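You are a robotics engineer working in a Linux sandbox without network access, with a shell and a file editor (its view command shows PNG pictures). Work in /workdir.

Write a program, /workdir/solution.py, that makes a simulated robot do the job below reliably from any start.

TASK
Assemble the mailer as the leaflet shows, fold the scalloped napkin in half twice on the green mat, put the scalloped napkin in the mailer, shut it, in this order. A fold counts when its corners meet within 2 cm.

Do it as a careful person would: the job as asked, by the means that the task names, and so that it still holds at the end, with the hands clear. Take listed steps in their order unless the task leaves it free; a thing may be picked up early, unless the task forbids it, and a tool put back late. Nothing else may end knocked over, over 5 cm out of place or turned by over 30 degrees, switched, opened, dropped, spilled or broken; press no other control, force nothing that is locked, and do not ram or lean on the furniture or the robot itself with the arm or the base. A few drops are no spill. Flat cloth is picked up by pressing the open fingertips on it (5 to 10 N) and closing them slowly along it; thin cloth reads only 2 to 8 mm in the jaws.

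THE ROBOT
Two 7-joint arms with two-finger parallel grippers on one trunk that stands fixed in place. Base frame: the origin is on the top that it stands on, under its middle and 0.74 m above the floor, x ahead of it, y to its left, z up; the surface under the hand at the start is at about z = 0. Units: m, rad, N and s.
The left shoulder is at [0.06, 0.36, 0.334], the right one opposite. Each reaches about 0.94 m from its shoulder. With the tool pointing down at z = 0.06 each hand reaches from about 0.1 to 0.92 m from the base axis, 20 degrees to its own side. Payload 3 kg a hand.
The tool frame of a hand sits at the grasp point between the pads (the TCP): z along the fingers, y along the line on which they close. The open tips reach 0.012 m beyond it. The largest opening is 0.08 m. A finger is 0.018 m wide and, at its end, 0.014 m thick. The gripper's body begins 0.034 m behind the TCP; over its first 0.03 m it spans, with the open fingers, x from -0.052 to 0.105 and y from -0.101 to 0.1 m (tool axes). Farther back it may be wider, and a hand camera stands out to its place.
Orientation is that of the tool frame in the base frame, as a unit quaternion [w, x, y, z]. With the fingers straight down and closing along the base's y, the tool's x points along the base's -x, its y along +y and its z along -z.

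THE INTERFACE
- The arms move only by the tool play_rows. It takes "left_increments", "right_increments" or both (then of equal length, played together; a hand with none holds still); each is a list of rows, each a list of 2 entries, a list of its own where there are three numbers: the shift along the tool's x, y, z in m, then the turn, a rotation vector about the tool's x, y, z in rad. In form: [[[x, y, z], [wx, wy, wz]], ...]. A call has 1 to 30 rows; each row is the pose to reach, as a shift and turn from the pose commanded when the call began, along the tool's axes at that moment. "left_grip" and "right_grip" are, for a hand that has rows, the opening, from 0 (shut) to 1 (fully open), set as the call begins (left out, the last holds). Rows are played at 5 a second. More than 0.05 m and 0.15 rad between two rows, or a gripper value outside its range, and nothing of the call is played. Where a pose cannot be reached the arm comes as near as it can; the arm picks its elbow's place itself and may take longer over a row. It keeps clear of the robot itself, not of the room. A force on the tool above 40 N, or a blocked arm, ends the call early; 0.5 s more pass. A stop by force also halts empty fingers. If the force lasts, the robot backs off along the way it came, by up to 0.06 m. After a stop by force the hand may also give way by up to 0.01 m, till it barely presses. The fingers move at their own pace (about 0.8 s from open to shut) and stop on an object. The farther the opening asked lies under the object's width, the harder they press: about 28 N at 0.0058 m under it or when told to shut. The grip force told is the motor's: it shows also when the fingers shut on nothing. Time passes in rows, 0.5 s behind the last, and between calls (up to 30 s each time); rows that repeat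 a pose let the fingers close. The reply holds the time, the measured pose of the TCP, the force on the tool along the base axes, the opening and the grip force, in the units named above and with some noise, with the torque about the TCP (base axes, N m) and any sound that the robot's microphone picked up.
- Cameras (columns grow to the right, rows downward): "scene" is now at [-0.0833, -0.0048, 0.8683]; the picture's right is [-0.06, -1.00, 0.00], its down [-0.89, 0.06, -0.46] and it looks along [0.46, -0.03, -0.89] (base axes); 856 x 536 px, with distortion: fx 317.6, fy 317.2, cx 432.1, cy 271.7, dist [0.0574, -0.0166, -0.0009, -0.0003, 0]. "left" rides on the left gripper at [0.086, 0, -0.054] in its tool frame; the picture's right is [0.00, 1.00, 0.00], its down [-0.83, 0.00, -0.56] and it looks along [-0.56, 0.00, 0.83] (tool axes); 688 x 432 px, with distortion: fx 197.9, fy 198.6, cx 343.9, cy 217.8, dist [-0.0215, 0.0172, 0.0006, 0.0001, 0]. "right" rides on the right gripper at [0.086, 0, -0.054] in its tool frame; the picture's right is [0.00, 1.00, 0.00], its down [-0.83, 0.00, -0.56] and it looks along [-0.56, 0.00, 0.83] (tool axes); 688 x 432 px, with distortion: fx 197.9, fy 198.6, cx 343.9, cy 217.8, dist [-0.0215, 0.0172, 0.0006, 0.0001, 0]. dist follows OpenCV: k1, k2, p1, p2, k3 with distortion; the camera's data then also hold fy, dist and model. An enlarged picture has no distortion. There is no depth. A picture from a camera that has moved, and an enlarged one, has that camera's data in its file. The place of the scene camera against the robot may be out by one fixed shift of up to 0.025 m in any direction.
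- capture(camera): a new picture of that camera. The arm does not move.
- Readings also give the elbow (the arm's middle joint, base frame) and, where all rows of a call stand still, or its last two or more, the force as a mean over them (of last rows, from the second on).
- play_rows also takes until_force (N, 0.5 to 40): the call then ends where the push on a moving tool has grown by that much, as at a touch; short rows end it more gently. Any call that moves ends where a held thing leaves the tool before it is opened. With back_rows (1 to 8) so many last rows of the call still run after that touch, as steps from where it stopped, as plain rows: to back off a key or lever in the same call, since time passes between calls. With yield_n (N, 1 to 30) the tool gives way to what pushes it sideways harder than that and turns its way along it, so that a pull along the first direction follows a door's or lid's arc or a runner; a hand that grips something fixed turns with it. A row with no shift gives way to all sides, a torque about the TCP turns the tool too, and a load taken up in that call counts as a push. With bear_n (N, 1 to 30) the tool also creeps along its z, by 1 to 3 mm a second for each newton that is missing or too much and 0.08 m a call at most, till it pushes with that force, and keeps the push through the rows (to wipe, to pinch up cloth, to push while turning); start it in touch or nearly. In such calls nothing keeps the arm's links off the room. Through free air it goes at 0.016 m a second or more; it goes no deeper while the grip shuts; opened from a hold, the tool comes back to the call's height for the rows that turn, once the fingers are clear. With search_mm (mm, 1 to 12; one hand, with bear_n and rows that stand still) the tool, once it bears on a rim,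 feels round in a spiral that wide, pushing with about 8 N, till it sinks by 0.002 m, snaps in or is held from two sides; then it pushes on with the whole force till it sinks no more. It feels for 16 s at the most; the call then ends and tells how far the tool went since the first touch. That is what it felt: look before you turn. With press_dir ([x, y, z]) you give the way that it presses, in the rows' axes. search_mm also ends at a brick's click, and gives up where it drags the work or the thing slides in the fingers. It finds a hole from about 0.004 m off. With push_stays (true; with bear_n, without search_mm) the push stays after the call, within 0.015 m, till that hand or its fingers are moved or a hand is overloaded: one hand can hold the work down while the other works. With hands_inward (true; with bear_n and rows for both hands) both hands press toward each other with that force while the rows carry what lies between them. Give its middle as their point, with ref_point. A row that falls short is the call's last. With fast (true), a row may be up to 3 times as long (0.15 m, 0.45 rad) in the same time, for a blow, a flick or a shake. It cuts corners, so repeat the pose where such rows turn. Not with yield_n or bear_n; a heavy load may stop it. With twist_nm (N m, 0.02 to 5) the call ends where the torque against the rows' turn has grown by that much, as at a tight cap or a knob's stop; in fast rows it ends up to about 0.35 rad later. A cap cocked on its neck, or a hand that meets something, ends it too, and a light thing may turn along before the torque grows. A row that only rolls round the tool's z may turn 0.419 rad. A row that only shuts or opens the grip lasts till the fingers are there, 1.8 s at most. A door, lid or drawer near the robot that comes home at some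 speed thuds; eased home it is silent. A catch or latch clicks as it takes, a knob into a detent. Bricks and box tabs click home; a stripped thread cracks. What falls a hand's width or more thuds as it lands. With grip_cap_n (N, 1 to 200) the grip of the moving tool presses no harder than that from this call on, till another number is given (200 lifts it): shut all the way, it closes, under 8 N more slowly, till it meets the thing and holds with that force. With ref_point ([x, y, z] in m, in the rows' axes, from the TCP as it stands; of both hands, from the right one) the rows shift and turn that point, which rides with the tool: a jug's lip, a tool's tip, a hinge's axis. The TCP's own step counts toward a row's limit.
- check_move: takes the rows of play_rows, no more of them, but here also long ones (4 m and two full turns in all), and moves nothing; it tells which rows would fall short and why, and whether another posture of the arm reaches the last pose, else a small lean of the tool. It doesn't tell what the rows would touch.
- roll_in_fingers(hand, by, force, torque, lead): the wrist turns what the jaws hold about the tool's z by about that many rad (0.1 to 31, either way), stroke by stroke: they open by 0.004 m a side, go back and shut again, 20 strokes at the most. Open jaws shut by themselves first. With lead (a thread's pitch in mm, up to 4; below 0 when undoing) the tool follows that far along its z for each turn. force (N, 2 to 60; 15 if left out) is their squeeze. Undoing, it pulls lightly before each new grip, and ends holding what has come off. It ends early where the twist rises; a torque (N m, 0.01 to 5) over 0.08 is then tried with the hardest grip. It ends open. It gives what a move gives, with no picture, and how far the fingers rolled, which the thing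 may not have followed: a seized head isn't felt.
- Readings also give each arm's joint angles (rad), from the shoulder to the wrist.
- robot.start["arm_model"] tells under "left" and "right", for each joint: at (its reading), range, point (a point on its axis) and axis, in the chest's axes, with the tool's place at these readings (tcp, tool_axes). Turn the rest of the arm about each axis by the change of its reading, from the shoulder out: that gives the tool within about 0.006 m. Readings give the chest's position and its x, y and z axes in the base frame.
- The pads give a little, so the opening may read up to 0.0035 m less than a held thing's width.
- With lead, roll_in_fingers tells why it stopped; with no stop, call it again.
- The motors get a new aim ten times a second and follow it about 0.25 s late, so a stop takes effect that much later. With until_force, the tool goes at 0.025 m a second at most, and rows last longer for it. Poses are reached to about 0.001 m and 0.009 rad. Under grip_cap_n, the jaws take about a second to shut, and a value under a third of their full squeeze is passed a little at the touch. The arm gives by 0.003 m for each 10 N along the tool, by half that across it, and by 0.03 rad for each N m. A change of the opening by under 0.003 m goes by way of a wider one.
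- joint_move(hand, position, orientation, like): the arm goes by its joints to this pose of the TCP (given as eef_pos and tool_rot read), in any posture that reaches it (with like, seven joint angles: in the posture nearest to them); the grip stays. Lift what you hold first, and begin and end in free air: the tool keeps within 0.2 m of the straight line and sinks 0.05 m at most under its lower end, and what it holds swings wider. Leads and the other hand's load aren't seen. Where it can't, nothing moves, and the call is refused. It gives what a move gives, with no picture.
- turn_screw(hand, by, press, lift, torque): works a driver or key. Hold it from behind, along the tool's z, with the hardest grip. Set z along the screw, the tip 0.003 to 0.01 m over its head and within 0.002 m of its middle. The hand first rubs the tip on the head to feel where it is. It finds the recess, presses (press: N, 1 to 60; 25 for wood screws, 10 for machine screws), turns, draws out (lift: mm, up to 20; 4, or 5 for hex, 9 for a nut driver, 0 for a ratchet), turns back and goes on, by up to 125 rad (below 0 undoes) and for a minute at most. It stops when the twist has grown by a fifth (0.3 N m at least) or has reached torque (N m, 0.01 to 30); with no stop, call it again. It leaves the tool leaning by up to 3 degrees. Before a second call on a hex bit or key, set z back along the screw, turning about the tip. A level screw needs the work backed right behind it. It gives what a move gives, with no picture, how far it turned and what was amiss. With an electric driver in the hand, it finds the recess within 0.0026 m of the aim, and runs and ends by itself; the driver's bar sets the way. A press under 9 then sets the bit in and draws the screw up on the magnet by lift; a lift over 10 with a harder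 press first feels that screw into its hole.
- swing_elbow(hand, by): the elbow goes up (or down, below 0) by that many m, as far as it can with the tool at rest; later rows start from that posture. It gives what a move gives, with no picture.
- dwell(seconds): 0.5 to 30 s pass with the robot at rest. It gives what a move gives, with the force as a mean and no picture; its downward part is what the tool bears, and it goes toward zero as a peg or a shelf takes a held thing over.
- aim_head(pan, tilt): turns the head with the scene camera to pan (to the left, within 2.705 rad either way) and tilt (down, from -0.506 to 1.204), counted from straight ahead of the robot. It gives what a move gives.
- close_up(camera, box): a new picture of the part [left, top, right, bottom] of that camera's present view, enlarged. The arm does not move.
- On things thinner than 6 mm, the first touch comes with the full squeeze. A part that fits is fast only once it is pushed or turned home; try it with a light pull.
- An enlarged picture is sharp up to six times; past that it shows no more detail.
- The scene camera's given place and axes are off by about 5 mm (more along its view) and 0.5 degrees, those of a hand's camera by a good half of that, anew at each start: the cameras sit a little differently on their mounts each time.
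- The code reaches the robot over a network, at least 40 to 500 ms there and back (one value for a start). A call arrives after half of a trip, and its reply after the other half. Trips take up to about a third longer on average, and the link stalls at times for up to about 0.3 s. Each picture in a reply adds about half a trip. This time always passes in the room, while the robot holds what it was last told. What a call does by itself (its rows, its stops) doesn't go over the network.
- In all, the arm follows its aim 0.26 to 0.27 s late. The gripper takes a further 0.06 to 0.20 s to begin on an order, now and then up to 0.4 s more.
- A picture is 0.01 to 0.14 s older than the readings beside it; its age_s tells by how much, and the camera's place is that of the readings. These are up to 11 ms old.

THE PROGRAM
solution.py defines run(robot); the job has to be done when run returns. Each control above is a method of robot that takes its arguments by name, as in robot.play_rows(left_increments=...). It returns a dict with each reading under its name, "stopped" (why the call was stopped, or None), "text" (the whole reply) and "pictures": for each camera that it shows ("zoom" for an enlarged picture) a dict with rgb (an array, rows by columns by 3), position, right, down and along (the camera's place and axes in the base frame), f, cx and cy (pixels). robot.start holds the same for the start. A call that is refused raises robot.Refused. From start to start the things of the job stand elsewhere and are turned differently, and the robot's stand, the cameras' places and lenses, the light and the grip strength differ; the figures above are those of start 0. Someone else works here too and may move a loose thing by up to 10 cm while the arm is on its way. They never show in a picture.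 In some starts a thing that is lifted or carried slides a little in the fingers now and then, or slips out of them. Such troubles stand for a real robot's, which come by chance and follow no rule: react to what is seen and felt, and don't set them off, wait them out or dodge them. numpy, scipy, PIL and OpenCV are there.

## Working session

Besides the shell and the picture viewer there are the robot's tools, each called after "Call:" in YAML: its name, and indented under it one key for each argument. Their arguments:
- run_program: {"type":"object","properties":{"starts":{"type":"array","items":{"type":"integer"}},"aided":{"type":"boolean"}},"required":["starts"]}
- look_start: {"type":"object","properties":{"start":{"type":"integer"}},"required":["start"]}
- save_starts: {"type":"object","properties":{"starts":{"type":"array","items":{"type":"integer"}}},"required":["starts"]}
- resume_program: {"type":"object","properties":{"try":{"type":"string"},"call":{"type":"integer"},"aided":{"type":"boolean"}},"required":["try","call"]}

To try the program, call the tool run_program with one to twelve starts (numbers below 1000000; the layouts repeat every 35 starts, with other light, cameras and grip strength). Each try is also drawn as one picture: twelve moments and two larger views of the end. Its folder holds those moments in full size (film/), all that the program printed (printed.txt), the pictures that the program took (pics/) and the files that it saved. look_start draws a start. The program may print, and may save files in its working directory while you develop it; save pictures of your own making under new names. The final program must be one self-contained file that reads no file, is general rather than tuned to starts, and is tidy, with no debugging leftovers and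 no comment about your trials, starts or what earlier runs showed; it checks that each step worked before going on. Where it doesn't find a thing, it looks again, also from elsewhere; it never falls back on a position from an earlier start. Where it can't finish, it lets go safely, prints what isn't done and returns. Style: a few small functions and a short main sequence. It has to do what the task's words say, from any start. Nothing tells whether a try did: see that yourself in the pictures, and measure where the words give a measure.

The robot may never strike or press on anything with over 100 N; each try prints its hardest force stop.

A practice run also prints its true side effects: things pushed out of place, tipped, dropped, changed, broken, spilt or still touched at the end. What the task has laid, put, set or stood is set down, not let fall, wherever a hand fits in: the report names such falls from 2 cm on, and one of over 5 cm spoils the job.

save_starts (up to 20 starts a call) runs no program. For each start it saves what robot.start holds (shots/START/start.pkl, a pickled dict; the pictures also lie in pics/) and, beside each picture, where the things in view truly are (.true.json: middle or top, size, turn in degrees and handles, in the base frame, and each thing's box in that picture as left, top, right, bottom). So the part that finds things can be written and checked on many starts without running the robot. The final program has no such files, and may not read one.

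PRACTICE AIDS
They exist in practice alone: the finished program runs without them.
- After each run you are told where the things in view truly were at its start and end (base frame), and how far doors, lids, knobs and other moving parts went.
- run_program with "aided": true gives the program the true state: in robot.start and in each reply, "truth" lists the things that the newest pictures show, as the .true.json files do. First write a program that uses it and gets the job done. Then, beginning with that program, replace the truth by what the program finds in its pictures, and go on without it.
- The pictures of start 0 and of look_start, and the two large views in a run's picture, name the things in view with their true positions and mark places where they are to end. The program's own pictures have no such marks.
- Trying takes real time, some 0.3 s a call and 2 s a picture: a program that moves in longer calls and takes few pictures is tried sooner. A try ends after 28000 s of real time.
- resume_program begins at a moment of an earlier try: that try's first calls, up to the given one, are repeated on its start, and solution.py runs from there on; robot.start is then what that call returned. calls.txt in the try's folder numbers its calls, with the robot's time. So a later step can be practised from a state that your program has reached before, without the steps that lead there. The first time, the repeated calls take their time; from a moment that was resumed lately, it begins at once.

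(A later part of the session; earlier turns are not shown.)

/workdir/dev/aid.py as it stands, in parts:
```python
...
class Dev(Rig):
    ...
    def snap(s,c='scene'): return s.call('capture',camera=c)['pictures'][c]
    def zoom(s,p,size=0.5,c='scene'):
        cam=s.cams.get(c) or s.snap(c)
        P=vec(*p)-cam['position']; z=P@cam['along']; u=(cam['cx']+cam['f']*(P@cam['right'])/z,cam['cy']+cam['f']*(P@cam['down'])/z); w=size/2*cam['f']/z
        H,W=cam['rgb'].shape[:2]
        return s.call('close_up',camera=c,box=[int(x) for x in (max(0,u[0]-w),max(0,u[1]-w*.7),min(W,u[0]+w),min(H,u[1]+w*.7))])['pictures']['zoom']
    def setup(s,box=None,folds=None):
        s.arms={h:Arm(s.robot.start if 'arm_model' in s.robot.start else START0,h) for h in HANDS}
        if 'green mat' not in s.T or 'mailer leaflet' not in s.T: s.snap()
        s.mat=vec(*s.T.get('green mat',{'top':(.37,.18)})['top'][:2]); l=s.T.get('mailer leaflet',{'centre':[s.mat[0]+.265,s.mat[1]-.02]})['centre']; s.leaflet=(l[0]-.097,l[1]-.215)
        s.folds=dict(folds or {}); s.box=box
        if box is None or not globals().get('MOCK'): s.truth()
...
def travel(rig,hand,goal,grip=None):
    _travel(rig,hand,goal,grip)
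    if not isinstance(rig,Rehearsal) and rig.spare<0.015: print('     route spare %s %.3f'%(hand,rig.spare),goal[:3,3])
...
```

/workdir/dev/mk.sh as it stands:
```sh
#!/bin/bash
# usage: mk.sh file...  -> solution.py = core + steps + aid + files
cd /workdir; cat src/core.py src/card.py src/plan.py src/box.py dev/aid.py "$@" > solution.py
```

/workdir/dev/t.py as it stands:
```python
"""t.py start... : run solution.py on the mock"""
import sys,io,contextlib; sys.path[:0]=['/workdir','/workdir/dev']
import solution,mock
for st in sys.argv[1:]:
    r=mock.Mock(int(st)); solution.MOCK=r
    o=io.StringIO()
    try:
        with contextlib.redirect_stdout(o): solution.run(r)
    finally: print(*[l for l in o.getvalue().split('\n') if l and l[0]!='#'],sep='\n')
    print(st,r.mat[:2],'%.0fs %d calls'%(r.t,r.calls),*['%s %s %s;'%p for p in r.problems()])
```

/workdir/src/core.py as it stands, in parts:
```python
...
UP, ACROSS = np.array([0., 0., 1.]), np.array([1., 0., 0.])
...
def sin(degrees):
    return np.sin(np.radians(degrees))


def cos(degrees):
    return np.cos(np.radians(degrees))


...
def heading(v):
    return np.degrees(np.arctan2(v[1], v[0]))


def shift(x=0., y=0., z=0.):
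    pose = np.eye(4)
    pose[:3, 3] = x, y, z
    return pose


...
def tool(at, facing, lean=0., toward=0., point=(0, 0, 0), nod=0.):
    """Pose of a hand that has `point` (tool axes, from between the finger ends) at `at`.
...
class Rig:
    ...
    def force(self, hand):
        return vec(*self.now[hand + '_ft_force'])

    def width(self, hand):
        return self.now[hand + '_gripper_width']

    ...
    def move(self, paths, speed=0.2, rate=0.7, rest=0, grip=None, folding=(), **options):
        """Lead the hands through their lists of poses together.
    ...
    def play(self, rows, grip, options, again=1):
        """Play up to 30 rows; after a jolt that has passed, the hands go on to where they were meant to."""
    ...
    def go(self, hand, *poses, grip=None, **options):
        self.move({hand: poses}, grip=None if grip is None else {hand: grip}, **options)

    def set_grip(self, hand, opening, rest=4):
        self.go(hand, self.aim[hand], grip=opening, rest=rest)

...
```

Call:
run_program:
  starts: [0,21,20]
  aided: true

```text
start 0: the program ran to its end; ended at 68 s after 41 calls; force stops 0; side effects: none; picture: runs/056_start0/film.png
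truly, at the start (base frame, m): mailer middle [0.413, -0.335, 0.002], turned 133.0 degrees; scalloped napkin middle [0.366, 0.079, 0.003], its own corners [[0.237, 0.201, 0.004], [0.243, -0.044, 0.004], [0.49, -0.039, 0.004], [0.484, 0.205, 0.004]], 100% lying open; green mat top [0.37, 0.08, 0.003], turned -90.0 degrees; mailer inside top [0.41, -0.338, 0.003], turned 133.0 degrees; mailer leaflet middle [0.647, 0.063, 0.133], turned -90.0 degrees; mailer left outer wall middle [0.497, -0.425, 0.002], turned to 0.0 degrees (shut 90.0, open 0.0); mailer front wall middle [0.494, -0.26, 0.002], turned to 0.0 degrees (shut 90.0, open 0.0); mailer back wall middle [0.332, -0.41, 0.002], turned to -0.0 degrees (shut 90.0, open 0.0); mailer left wall top middle [0.515, -0.445, 0.002], turned to 0.0 degrees (shut 90.0, open 0.0); mailer right outer wall middle [0.33, -0.245, 0.002], turned to 0.0 degrees (shut 90.0, open 0.0); mailer left inner wall middle [0.534, -0.464, 0.002], turned to 0.0 degrees (shut 90.0, open 0.0); mailer left front ear middle [0.584, -0.358, 0.002], turned to -0.0 degrees (shut 90.0, open 0.0); mailer left back ear middle [0.425, -0.507, 0.002], turned to 0.0 degrees (shut 90.0, open 0.0); mailer right wall top middle [0.311, -0.225, 0.002], turned to 0.0 degrees (shut 90.0, open 0.0); mailer right front ear middle [0.402, -0.163, 0.002], turned to -0.0 degrees (shut 90.0, open 0.0); mailer right back ear middle [0.242, -0.312, 0.002], turned to 0.0 degrees (shut 90.0, open 0.0)
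truly, at the end (base frame, m): mailer middle [0.413, -0.335, 0.002], turned 133.0 degrees; scalloped napkin middle [0.366, 0.077, 0.003], its own corners [[0.238, 0.199, 0.004], [0.244, -0.045, 0.004], [0.489, -0.042, 0.004], [0.485, 0.203, 0.004]], 100% lying open; green mat top [0.37, 0.08, 0.003], turned -90.0 degrees; mailer inside top [0.41, -0.338, 0.003], turned 133.0 degrees; mailer right front ear middle [0.402, -0.163, 0.002], turned to -0.0 degrees (shut 90.0, open 0.0); mailer leaflet middle [0.647, 0.063, 0.133], turned -90.0 degrees; round seal middle [0.437, 0.375, 0.05], turned -90.0 degrees; mailer right inner wall middle [0.293, -0.206, 0.002], turned to 0.0 degrees (shut 90.0, open 0.0); mailer right wall top middle [0.311, -0.225, 0.002], turned to 0.0 degrees (shut 90.0, open 0.0); seal block middle [0.465, 0.375, 0.025], turned -90.0 degrees; mailer right outer wall middle [0.33, -0.245, 0.002], turned to 0.0 degrees (shut 90.0, open 0.0); mailer front wall middle [0.494, -0.26, 0.002], turned to 0.0 degrees (shut 90.0, open 0.0); teal hemmed napkin middle [0.294, 0.386, 0.002], its own corners [[0.229, 0.443, 0.001], [0.228, 0.438, 0.002], [0.233, 0.439, 0.003], [0.234, 0.441, 0.003]], 27% lying open; purple hemmed napkin middle [0.454, 0.531, 0.002], its own corners [[0.391, 0.591, 0.001], [0.39, 0.585, 0.002], [0.395, 0.586, 0.003], [0.396, 0.588, 0.003]], 27% lying open; green hemmed napkin middle [0.289, 0.546, 0.002], its own corners [[0.231, 0.61, 0.001], [0.229, 0.604, 0.002], [0.234, 0.605, 0.003], [0.235, 0.607, 0.003]], 27% lying open; mailer right back ear middle [0.242, -0.312, 0.002], turned to 0.0 degrees (shut 90.0, open 0.0)
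truly, parts that move: mailer left outer wall turns from 90 (shut) to 0 (open) degrees: 0 at the start, 0 to 0 on the way, 0 at the end; mailer front wall turns from 90 (shut) to 0 (open) degrees: 0 at the start, 0 to 0 on the way, 0 at the end; mailer back wall turns from 90 (shut) to 0 (open) degrees: -0 at the start, -0 to -0 on the way, -0 at the end; mailer left wall top turns from 90 (shut) to 0 (open) degrees: 0 at the start, 0 to 0 on the way, 0 at the end; mailer right outer wall turns from 90 (shut) to 0 (open) degrees: 0 at the start, 0 to 0 on the way, 0 at the end; mailer left inner wall turns from 90 (shut) to 0 (open) degrees: 0 at the start, 0 to 0 on the way, 0 at the end; mailer left front ear turns from 90 (shut) to 0 (open) degrees: -0 at the start, -0 to -0 on the way, -0 at the end; mailer left back ear turns from 90 (shut) to 0 (open) degrees: 0 at the start, 0 to 0 on the way, 0 at the end
#2 4s jm l dq 0.01 
     route spare left 0.001 [0.4    0.41   0.3124]
#5 9s jm r dq 0.01 
line right (-0.004, -0.09) 270 0.03 [-1.0, -0.0, 4.0, np.float64(4.0)] [1.0, 0.0, 5.0, np.float64(4.0)]
line right (-0.004, -0.09) 270 0.05 [1.0, 1.0, 3.0, np.float64(4.0)] [1.0, 1.0, 7.0, np.float64(3.9)]
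line right (-0.004, -0.09) 270 0.08 [1.0, 0.0, 3.0, np.float64(4.0)] [-2.0, 0.0, 7.0, np.float64(3.9)]
off right (0.04, -0.05) 270 0.03 [0.0, 1.0, 3.0, np.float64(4.1)] [2.0, 0.0, 6.0, np.float64(4.0)]
off right (0.04, -0.05) 270 0.05 [-0.0, 1.0, 1.0, np.float64(3.9)] [-1.0, -1.0, 5.0, np.float64(3.8)]
mat right (0, -0.143) 270 0.03 [0.0, -2.0, 2.0, np.float64(3.1)] [-0.0, -3.0, 5.0, np.float64(3.1)]
#31 53s jm r dq 0.01 
off right (0.04, -0.05) 180 0.03 [-0.0, -0.0, 2.0, np.float64(4.2)] [-2.0, -0.0, 6.0, np.float64(4.1)]
off right (0.04, -0.05) 180 0.05 [0.0, 0.0, 0.0, np.float64(4.0)] [-1.0, -1.0, 5.0, np.float64(3.8)]

start 21: the program ran to its end; ended at 60 s after 37 calls; force stops 0; side effects: none; picture: runs/056_start21/film.png
truly, at the start (base frame, m): mailer middle [0.24, -0.337, 0.002], turned 161.0 degrees; scalloped napkin middle [0.366, 0.079, 0.003], its own corners [[0.237, 0.201, 0.004], [0.243, -0.044, 0.004], [0.49, -0.039, 0.004], [0.484, 0.205, 0.004]], 100% lying open; green mat top [0.37, 0.08, 0.003], turned -90.0 degrees; mailer inside top [0.238, -0.341, 0.003], turned 161.0 degrees; mailer left back ear middle [0.331, -0.484, 0.002], turned to 0.0 degrees (shut 90.0, open 0.0); mailer left inner wall middle [0.407, -0.394, 0.002], turned to 0.0 degrees (shut 90.0, open 0.0); mailer left wall top middle [0.381, -0.386, 0.002], turned to 0.0 degrees (shut 90.0, open 0.0); mailer left outer wall middle [0.355, -0.377, 0.002], turned to 0.0 degrees (shut 90.0, open 0.0); mailer leaflet middle [0.632, 0.108, 0.133], turned -90.0 degrees; mailer left lid wing middle [0.266, -0.584, 0.002], turned to 0.0 degrees (shut 90.0, open 0.0); mailer back wall middle [0.204, -0.442, 0.002], turned to -0.0 degrees (shut 90.0, open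 0.0); mailer left front ear middle [0.402, -0.277, 0.002], turned to -0.0 degrees (shut 90.0, open 0.0); mailer lid middle [0.168, -0.545, 0.002], turned to 0.0 degrees (shut 90.0, open 0.0); mailer front wall middle [0.275, -0.233, 0.002], turned to 0.0 degrees (shut 90.0, open 0.0); mailer right outer wall middle [0.124, -0.297, 0.002], turned to 0.0 degrees (shut 90.0, open 0.0); mailer right wall top middle [0.098, -0.289, 0.002], turned to 0.0 degrees (shut 90.0, open 0.0)
truly, at the end (base frame, m): mailer middle [0.24, -0.337, 0.002], turned 161.0 degrees; scalloped napkin middle [0.366, 0.079, 0.003], its own corners [[0.238, 0.201, 0.004], [0.244, -0.044, 0.004], [0.49, -0.039, 0.004], [0.484, 0.205, 0.004]], 100% lying open; green mat top [0.37, 0.08, 0.003], turned -90.0 degrees; mailer inside top [0.238, -0.341, 0.003], turned 161.0 degrees; mailer leaflet middle [0.632, 0.108, 0.133], turned -90.0 degrees; round seal middle [0.437, 0.375, 0.05], turned -90.0 degrees; seal block middle [0.465, 0.375, 0.025], turned -90.0 degrees; teal hemmed napkin middle [0.294, 0.386, 0.002], its own corners [[0.229, 0.443, 0.001], [0.228, 0.438, 0.002], [0.233, 0.439, 0.003], [0.234, 0.441, 0.003]], 27% lying open; mailer front wall middle [0.275, -0.233, 0.002], turned to 0.0 degrees (shut 90.0, open 0.0); purple hemmed napkin middle [0.454, 0.531, 0.002], its own corners [[0.391, 0.591, 0.001], [0.39, 0.585, 0.002], [0.395, 0.586, 0.003], [0.396, 0.588, 0.003]], 27% lying open; green hemmed napkin middle [0.289, 0.546, 0.002], its own corners [[0.231, 0.61, 0.001], [0.229, 0.604, 0.002], [0.234, 0.605, 0.003], [0.235, 0.607, 0.003]], 27% lying open; mailer right front ear middle [0.148, -0.19, 0.002], turned to -0.0 degrees (shut 90.0, open 0.0); mailer left front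 ear middle [0.402, -0.277, 0.002], turned to -0.0 degrees (shut 90.0, open 0.0); clear case lid middle [0.465, 0.73, 0.015], turned -90.0 degrees
truly, parts that move: mailer left back ear turns from 90 (shut) to 0 (open) degrees: 0 at the start, 0 to 0 on the way, 0 at the end; mailer left inner wall turns from 90 (shut) to 0 (open) degrees: 0 at the start, 0 to 0 on the way, 0 at the end; mailer left wall top turns from 90 (shut) to 0 (open) degrees: 0 at the start, 0 to 0 on the way, 0 at the end; mailer left outer wall turns from 90 (shut) to 0 (open) degrees: 0 at the start, 0 to 0 on the way, 0 at the end; mailer left lid wing turns from 90 (shut) to 0 (open) degrees: 0 at the start, 0 to 0 on the way, 0 at the end; mailer back wall turns from 90 (shut) to 0 (open) degrees: -0 at the start, -0 to -0 on the way, -0 at the end; mailer left front ear turns from 90 (shut) to 0 (open) degrees: -0 at the start, -0 to -0 on the way, -0 at the end; mailer lid turns from 90 (shut) to 0 (open) degrees: 0 at the start, 0 to 0 on the way, 0 at the end
#1 3s jm l dq 0.02 
#3 7s jm r dq 0.00 
line right (0.09, 0) 180 0.08 [-0.0, -0.0, 2.0, np.float64(4.3)] [-1.0, -1.0, 7.0, np.float64(4.2)]
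line right (0.09, 0) 180 0.06 [-0.0, 0.0, 3.0, np.float64(4.1)] [-0.0, -1.0, 5.0, np.float64(4.0)]
line right (0.09, 0) 180 0.04 [-0.0, -0.0, 2.0, np.float64(4.2)] [-1.0, -1.0, 5.0, np.float64(4.1)]
line right (0.09, 0) 180 0.02 [-1.0, 0.0, 0.0, np.float64(4.0)] [-1.0, -0.0, 6.0, np.float64(3.9)]
line right (0.1, 0) 180 0.03 [-1.0, -1.0, 3.0, np.float64(4.2)] [-2.0, -1.0, 5.0, np.float64(4.2)]
line right (0.11, 0) 180 0.03 [-0.0, 0.0, 3.0, np.float64(4.3)] [-1.0, -1.0, 4.0, np.float64(4.3)]
line right (0.116, 0) 180 0.03 [0.0, 1.0, 3.0, np.float64(4.2)] [-2.0, -1.0, 7.0, np.float64(4.1)]
centre right (0, 0) 180 0.03 [0.0, 1.0, 3.0, np.float64(4.2)] [-0.0, -2.0, 5.0, np.float64(4.1)]

start 20: the program ran to its end; ended at 51 s after 35 calls; force stops 8, the hardest at 40 N; side effects: none; picture: runs/056_start20/film.png
truly, at the start (base frame, m): mailer middle [0.293, -0.359, 0.002], turned -87.0 degrees; scalloped napkin middle [0.316, 0.029, 0.003], its own corners [[0.188, 0.151, 0.004], [0.194, -0.094, 0.004], [0.44, -0.089, 0.004], [0.434, 0.155, 0.004]], 100% lying open; green mat top [0.32, 0.03, 0.003], turned -90.0 degrees; mailer inside top [0.297, -0.358, 0.003], turned -87.0 degrees; mailer leaflet middle [0.595, 0.052, 0.133], turned -90.0 degrees; mailer right back ear middle [0.409, -0.487, 0.002], turned to 0.0 degrees (shut 90.0, open 0.0); mailer right lid wing middle [0.523, -0.451, 0.002], turned to 0.0 degrees (shut 90.0, open 0.0); mailer back wall middle [0.403, -0.353, 0.002], turned to -0.0 degrees (shut 90.0, open 0.0); mailer right outer wall middle [0.299, -0.481, 0.002], turned to 0.0 degrees (shut 90.0, open 0.0); mailer right wall top middle [0.301, -0.508, 0.002], turned to 0.0 degrees (shut 90.0, open 0.0); mailer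 lid middle [0.512, -0.347, 0.002], turned to 0.0 degrees (shut 90.0, open 0.0); mailer right inner wall middle [0.302, -0.535, 0.002], turned to 0.0 degrees (shut 90.0, open 0.0); mailer left lid wing middle [0.512, -0.242, 0.002], turned to 0.0 degrees (shut 90.0, open 0.0); mailer left back ear middle [0.395, -0.219, 0.002], turned to 0.0 degrees (shut 90.0, open 0.0); mailer tuck flap middle [0.617, -0.342, 0.002], turned to 0.0 degrees (shut 90.0, open 0.0); mailer left inner wall middle [0.284, -0.182, 0.002], turned to 0.0 degrees (shut 90.0, open 0.0)
truly, at the end (base frame, m): mailer middle [0.293, -0.359, 0.002], turned -87.0 degrees; scalloped napkin middle [0.315, 0.028, 0.003], its own corners [[0.188, 0.151, 0.004], [0.192, -0.094, 0.004], [0.438, -0.092, 0.004], [0.434, 0.153, 0.004]], 100% lying open; green mat top [0.32, 0.03, 0.003], turned -90.0 degrees; mailer inside top [0.297, -0.358, 0.003], turned -87.0 degrees; mailer left inner wall middle [0.284, -0.182, 0.002], turned to 0.0 degrees (shut 90.0, open 0.0); mailer left wall top middle [0.285, -0.209, 0.002], turned to 0.0 degrees (shut 90.0, open 0.0); mailer left outer wall middle [0.287, -0.236, 0.002], turned to 0.0 degrees (shut 90.0, open 0.0); mailer left back ear middle [0.395, -0.219, 0.002], turned to 0.0 degrees (shut 90.0, open 0.0); mailer left front ear middle [0.177, -0.231, 0.002], turned to -0.0 degrees (shut 90.0, open 0.0); mailer left lid wing middle [0.512, -0.242, 0.002], turned to 0.0 degrees (shut 90.0, open 0.0); round seal middle [0.387, 0.325, 0.05], turned -90.0 degrees; seal block middle [0.415, 0.325, 0.025], turned -90.0 degrees; mailer back wall middle [0.403, -0.353, 0.002], turned to -0.0 degrees (shut 90.0, open 0.0); mailer leaflet middle [0.595, 0.052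, 0.133], turned -90.0 degrees; mailer front wall middle [0.183, -0.364, 0.002], turned to 0.0 degrees (shut 90.0, open 0.0); purple hemmed napkin middle [0.404, 0.481, 0.002], its own corners [[0.341, 0.541, 0.001], [0.34, 0.535, 0.002], [0.345, 0.536, 0.003], [0.346, 0.538, 0.003]], 27% lying open
truly, parts that move: mailer right back ear turns from 90 (shut) to 0 (open) degrees: 0 at the start, 0 to 0 on the way, 0 at the end; mailer right lid wing turns from 90 (shut) to 0 (open) degrees: 0 at the start, 0 to 0 on the way, 0 at the end; mailer back wall turns from 90 (shut) to 0 (open) degrees: -0 at the start, -0 to -0 on the way, -0 at the end; mailer right outer wall turns from 90 (shut) to 0 (open) degrees: 0 at the start, 0 to 0 on the way, 0 at the end; mailer right wall top turns from 90 (shut) to 0 (open) degrees: 0 at the start, 0 to 0 on the way, 0 at the end; mailer lid turns from 90 (shut) to 0 (open) degrees: 0 at the start, 0 to 0 on the way, 0 at the end; mailer right inner wall turns from 90 (shut) to 0 (open) degrees: 0 at the start, 0 to 0 on the way, 0 at the end; mailer left lid wing turns from 90 (shut) to 0 (open) degrees: 0 at the start, 0 to 0 on the way, 0 at the end
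#1 3s jm l dq 0.01 
#3 6s jm r dq 0.04 
line right (-0.004, -0.09) 270 0.08 [0.0, -0.0, 1.0, np.float64(4.2)] STOP  row 3 (righ
line right (-0.004, -0.09) 270 0.06 [-2.0, -1.0, 12.0, np.float64(3.9)] STOP  row 4 (righ
line right (-0.004, -0.09) 270 0.04 STOP  row 5 (righ
line right (-0.004, -0.09) 270 0.02 [1.0, -0.0, 1.0, np.float64(4.1)] STOP  row 6 (righ
line right (-0.004, -0.09) 270 0.012 [1.0, 0.0, -2.0, np.float64(4.1)] STOP  row 3 (righ
line right (-0.004, -0.1) 270 0.03 [0.0, -0.0, -0.0, np.float64(4.4)] STOP  row 6 (righ
line right (-0.004, -0.11) 270 0.03 STOP  row 6 (righ
line right (-0.004, -0.12) 270 0.03 [1.0, 1.0, 2.0, np.float64(4.9)] STOP  row 6 (righ
```

```bash
cd /workdir; cat > dev/n6.py <<'E'
def say(r,spots): print(*['%s%.1f/%.1f w%.1f'%(h[0],1000*(r.aim[h]-spots[h])[2,3],r.force(h)[2],1000*r.width(h)) for h in spots],end=' | ')
def pinch(rig, spots, opening, newtons, quick=None):
    for hand,pose in spots.items(): travel(rig,hand,shift(z=.02)@pose,opening)
    for hand,pose in spots.items():
      for attempt in range(3):
        try:
            if quick is not None:
                rig.go(hand,shift(z=.004)@pose,shift(z=quick)@pose,speed=.05,rest=2,grip=opening); say(rig,{hand:pose})
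                rig.play({hand:[shift(z=z)@pose for z in (-.002,-.002,-.002,-.002,.003,.003)]},{hand:0},{},0)
            else:
                rig.go(hand,shift(z=.002)@pose,speed=.05,grip=opening)
                rig.play({hand:[shift(z=-.0005)@pose]*4},{},{},0); say(rig,{hand:pose})
                for _ in range(6):
                    miss=newtons-rig.force(hand)[2]
                    if miss<1: break
                    rig.play({hand:[shift(z=-.0003*min(miss,7))@rig.aim[hand]]*4},{},{},0); say(rig,{hand:pose})
                rig.play({hand:[rig.aim[hand]]*6},{hand:0},{},0)
                rig.go(hand,shift(z=.002)@pose)
        except Failed as e: print('STOP',str(e)[30:38],end=' '); rig.go(hand,shift(z=.003)@pose,rest=2)
        say(rig,{hand:pose}); print()
        if .001<rig.width(hand)<.01: break
def nap(r,tag,park=True):
    if park:
        if r.aim['left'][2,3]<.15: travel(r,'left',tool((.36,r.mat[1]+.33,.25),150))
        travel(r,'right',tool((.42,r.mat[1]-.3,.2),190))
    r.zoom([*r.mat,0],.45); t=r.T['scalloped napkin']; print(tag,np.round((np.array(t['own_corners'])-[*r.mat,0])*1000).astype(int).tolist(),t.get('lies_open'),t['top_z']); return np.array(t['own_corners'])
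def flip(r,A,B,facing,w,c,lean,iron,high=.06):
    d=(B-A)*[1,1,0]; d/=np.linalg.norm(d); A=A+c*d; B=B-(w/2+c)*d; A[2]=.004; B[2]=.008
    pinch(r,{'right':tool(A,facing)},w,7)
    r.go('right',*[tool(A+(B-A)*u+UP*(z*high+.0133*sin(l*lean)),facing,l*lean,heading(d)) for u,z,l in((0,.1,0),(.06,.45,0),(.25,.87,.2),(.5,1,.6),(.75,.75,1),(.92,.3,1),(1,0,1))],speed=.08,rest=1)
    r.set_grip('right',.03,rest=2)
    P=lambda a,z:tool((*(B+a*d)[:2],z),facing)
    r.go('right',P(0,.012),P(.005,iron),P(.04,iron),speed=.04,rest=8)
    r.go('right',P(.06,iron+.03),speed=.06)
def lay(r,spots,way,L,lean=0):
    r.move({h:[shift(*((L+.01)*(1-sin(u))*way+((L-.003)*cos(u)+.003)*UP))@p for u in range(0,91,15)] for h,p in spots.items()},speed=.06,rest=1)
    r.move({h:[r.aim[h]] for h in spots},grip={h:.035 for h in spots},rest=3)
    r.move({h:[shift(*(-.03*way+.004*UP))@r.aim[h],shift(*(-.04*way+.04*UP))@r.aim[h]] for h in spots},speed=.08)
@guarded
def run(robot):
    r=Dev(robot); r.verbose=None; r.setup(); r.show=lambda *a:None; M=globals().get('MOCK')
    key=int(round(heading(r.box[:,0])%360))
    nod,off,w1,quick,w2,c2,lean,iron,w3,c3=V=VAR.get(key); print('variant',V)
    C=np.array(r.T['scalloped napkin']['own_corners'])
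    get=lambda sx,sy:C[np.argmax((C-C.mean(0))@[sx,sy,0])]
    mid=C.mean(0); mid[2]=.004; far=(get(1,1)+get(1,-1))/2-mid; far[2]=0; far/=np.linalg.norm(far); left=np.cross(UP,far); a=heading(far)
    spots={'left':tool(mid+off*left,a+90,nod=nod,point=(.0085*np.sign(nod),0,0)),'right':tool(mid-off*left,a-90,nod=nod,point=(.0085*np.sign(nod),0,0))}
    pinch(r,spots,w1,4,quick); L=.105
    r.move({h:[shift(*(a*far+z*UP))@p for a,z in[(0,.03),(.3*L,.8*L),(L+.01,L+.03)]] for h,p in spots.items()},speed=.1,rest=4)
    lay(r,spots,far,L)
    C=nap(r,'fold1')
    if M: C=np.array([mid+.11*far+s*.122*left for s in(1,1,-1,-1)])
    s=(C-mid)@left; Lc,Rc=C[s>0].mean(0)-.055*far,C[s<0].mean(0)-.055*far
    flip(r,Lc,Rc,180+a,w2,c2,lean,iron)
    C=nap(r,'fold2')
    if M: C=np.array([Rc+.06*far]*4)
    m=C[C[:,2].argmin()]-.055*far+(.117-c3)*left; m[2]=.004
    P={'right':tool(m,180+a)}
    pinch(r,P,w3,8)
    r.go('right',shift(*(.15*UP-.1*left))@r.aim['right'],speed=.1,rest=2); r.snap('left'); nap(r,'up',False)
    lay(r,{'right':shift(z=.003)@P['right']},-left,.095)
    nap(r,'laid')
VAR={133:(25,.085,.025,None,.03,.005,0,.007,.05,.005),114:(0,.105,.04,.0015,.03,.003,25,.007,.06,.005),161:(15,.085,.03,.0005,.04,.005,25,.006,.04,.005),
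     200:(15,.085,.04,.0015,.03,.0,15,.008,.06,.0),273:(20,.085,.03,.0005,.035,.005,0,.006,.07,.005)}
E
dev/mk.sh dev/n6.py; python3 dev/t.py 0 1 21 25 20 2>&1 | grep "calls\|Err" | cut -c1-220
```

```text
0 [0.37 0.08] 146s 74 calls travel:9 l leaflet 0.02;
1 [0.37 0.03] 117s 59 calls lay:1 r leaflet 0.018;
21 [0.37 0.08] 118s 57 calls
25 [0.37 0.08] 118s 57 calls
20 [0.32 0.03] 118s 56 calls
```

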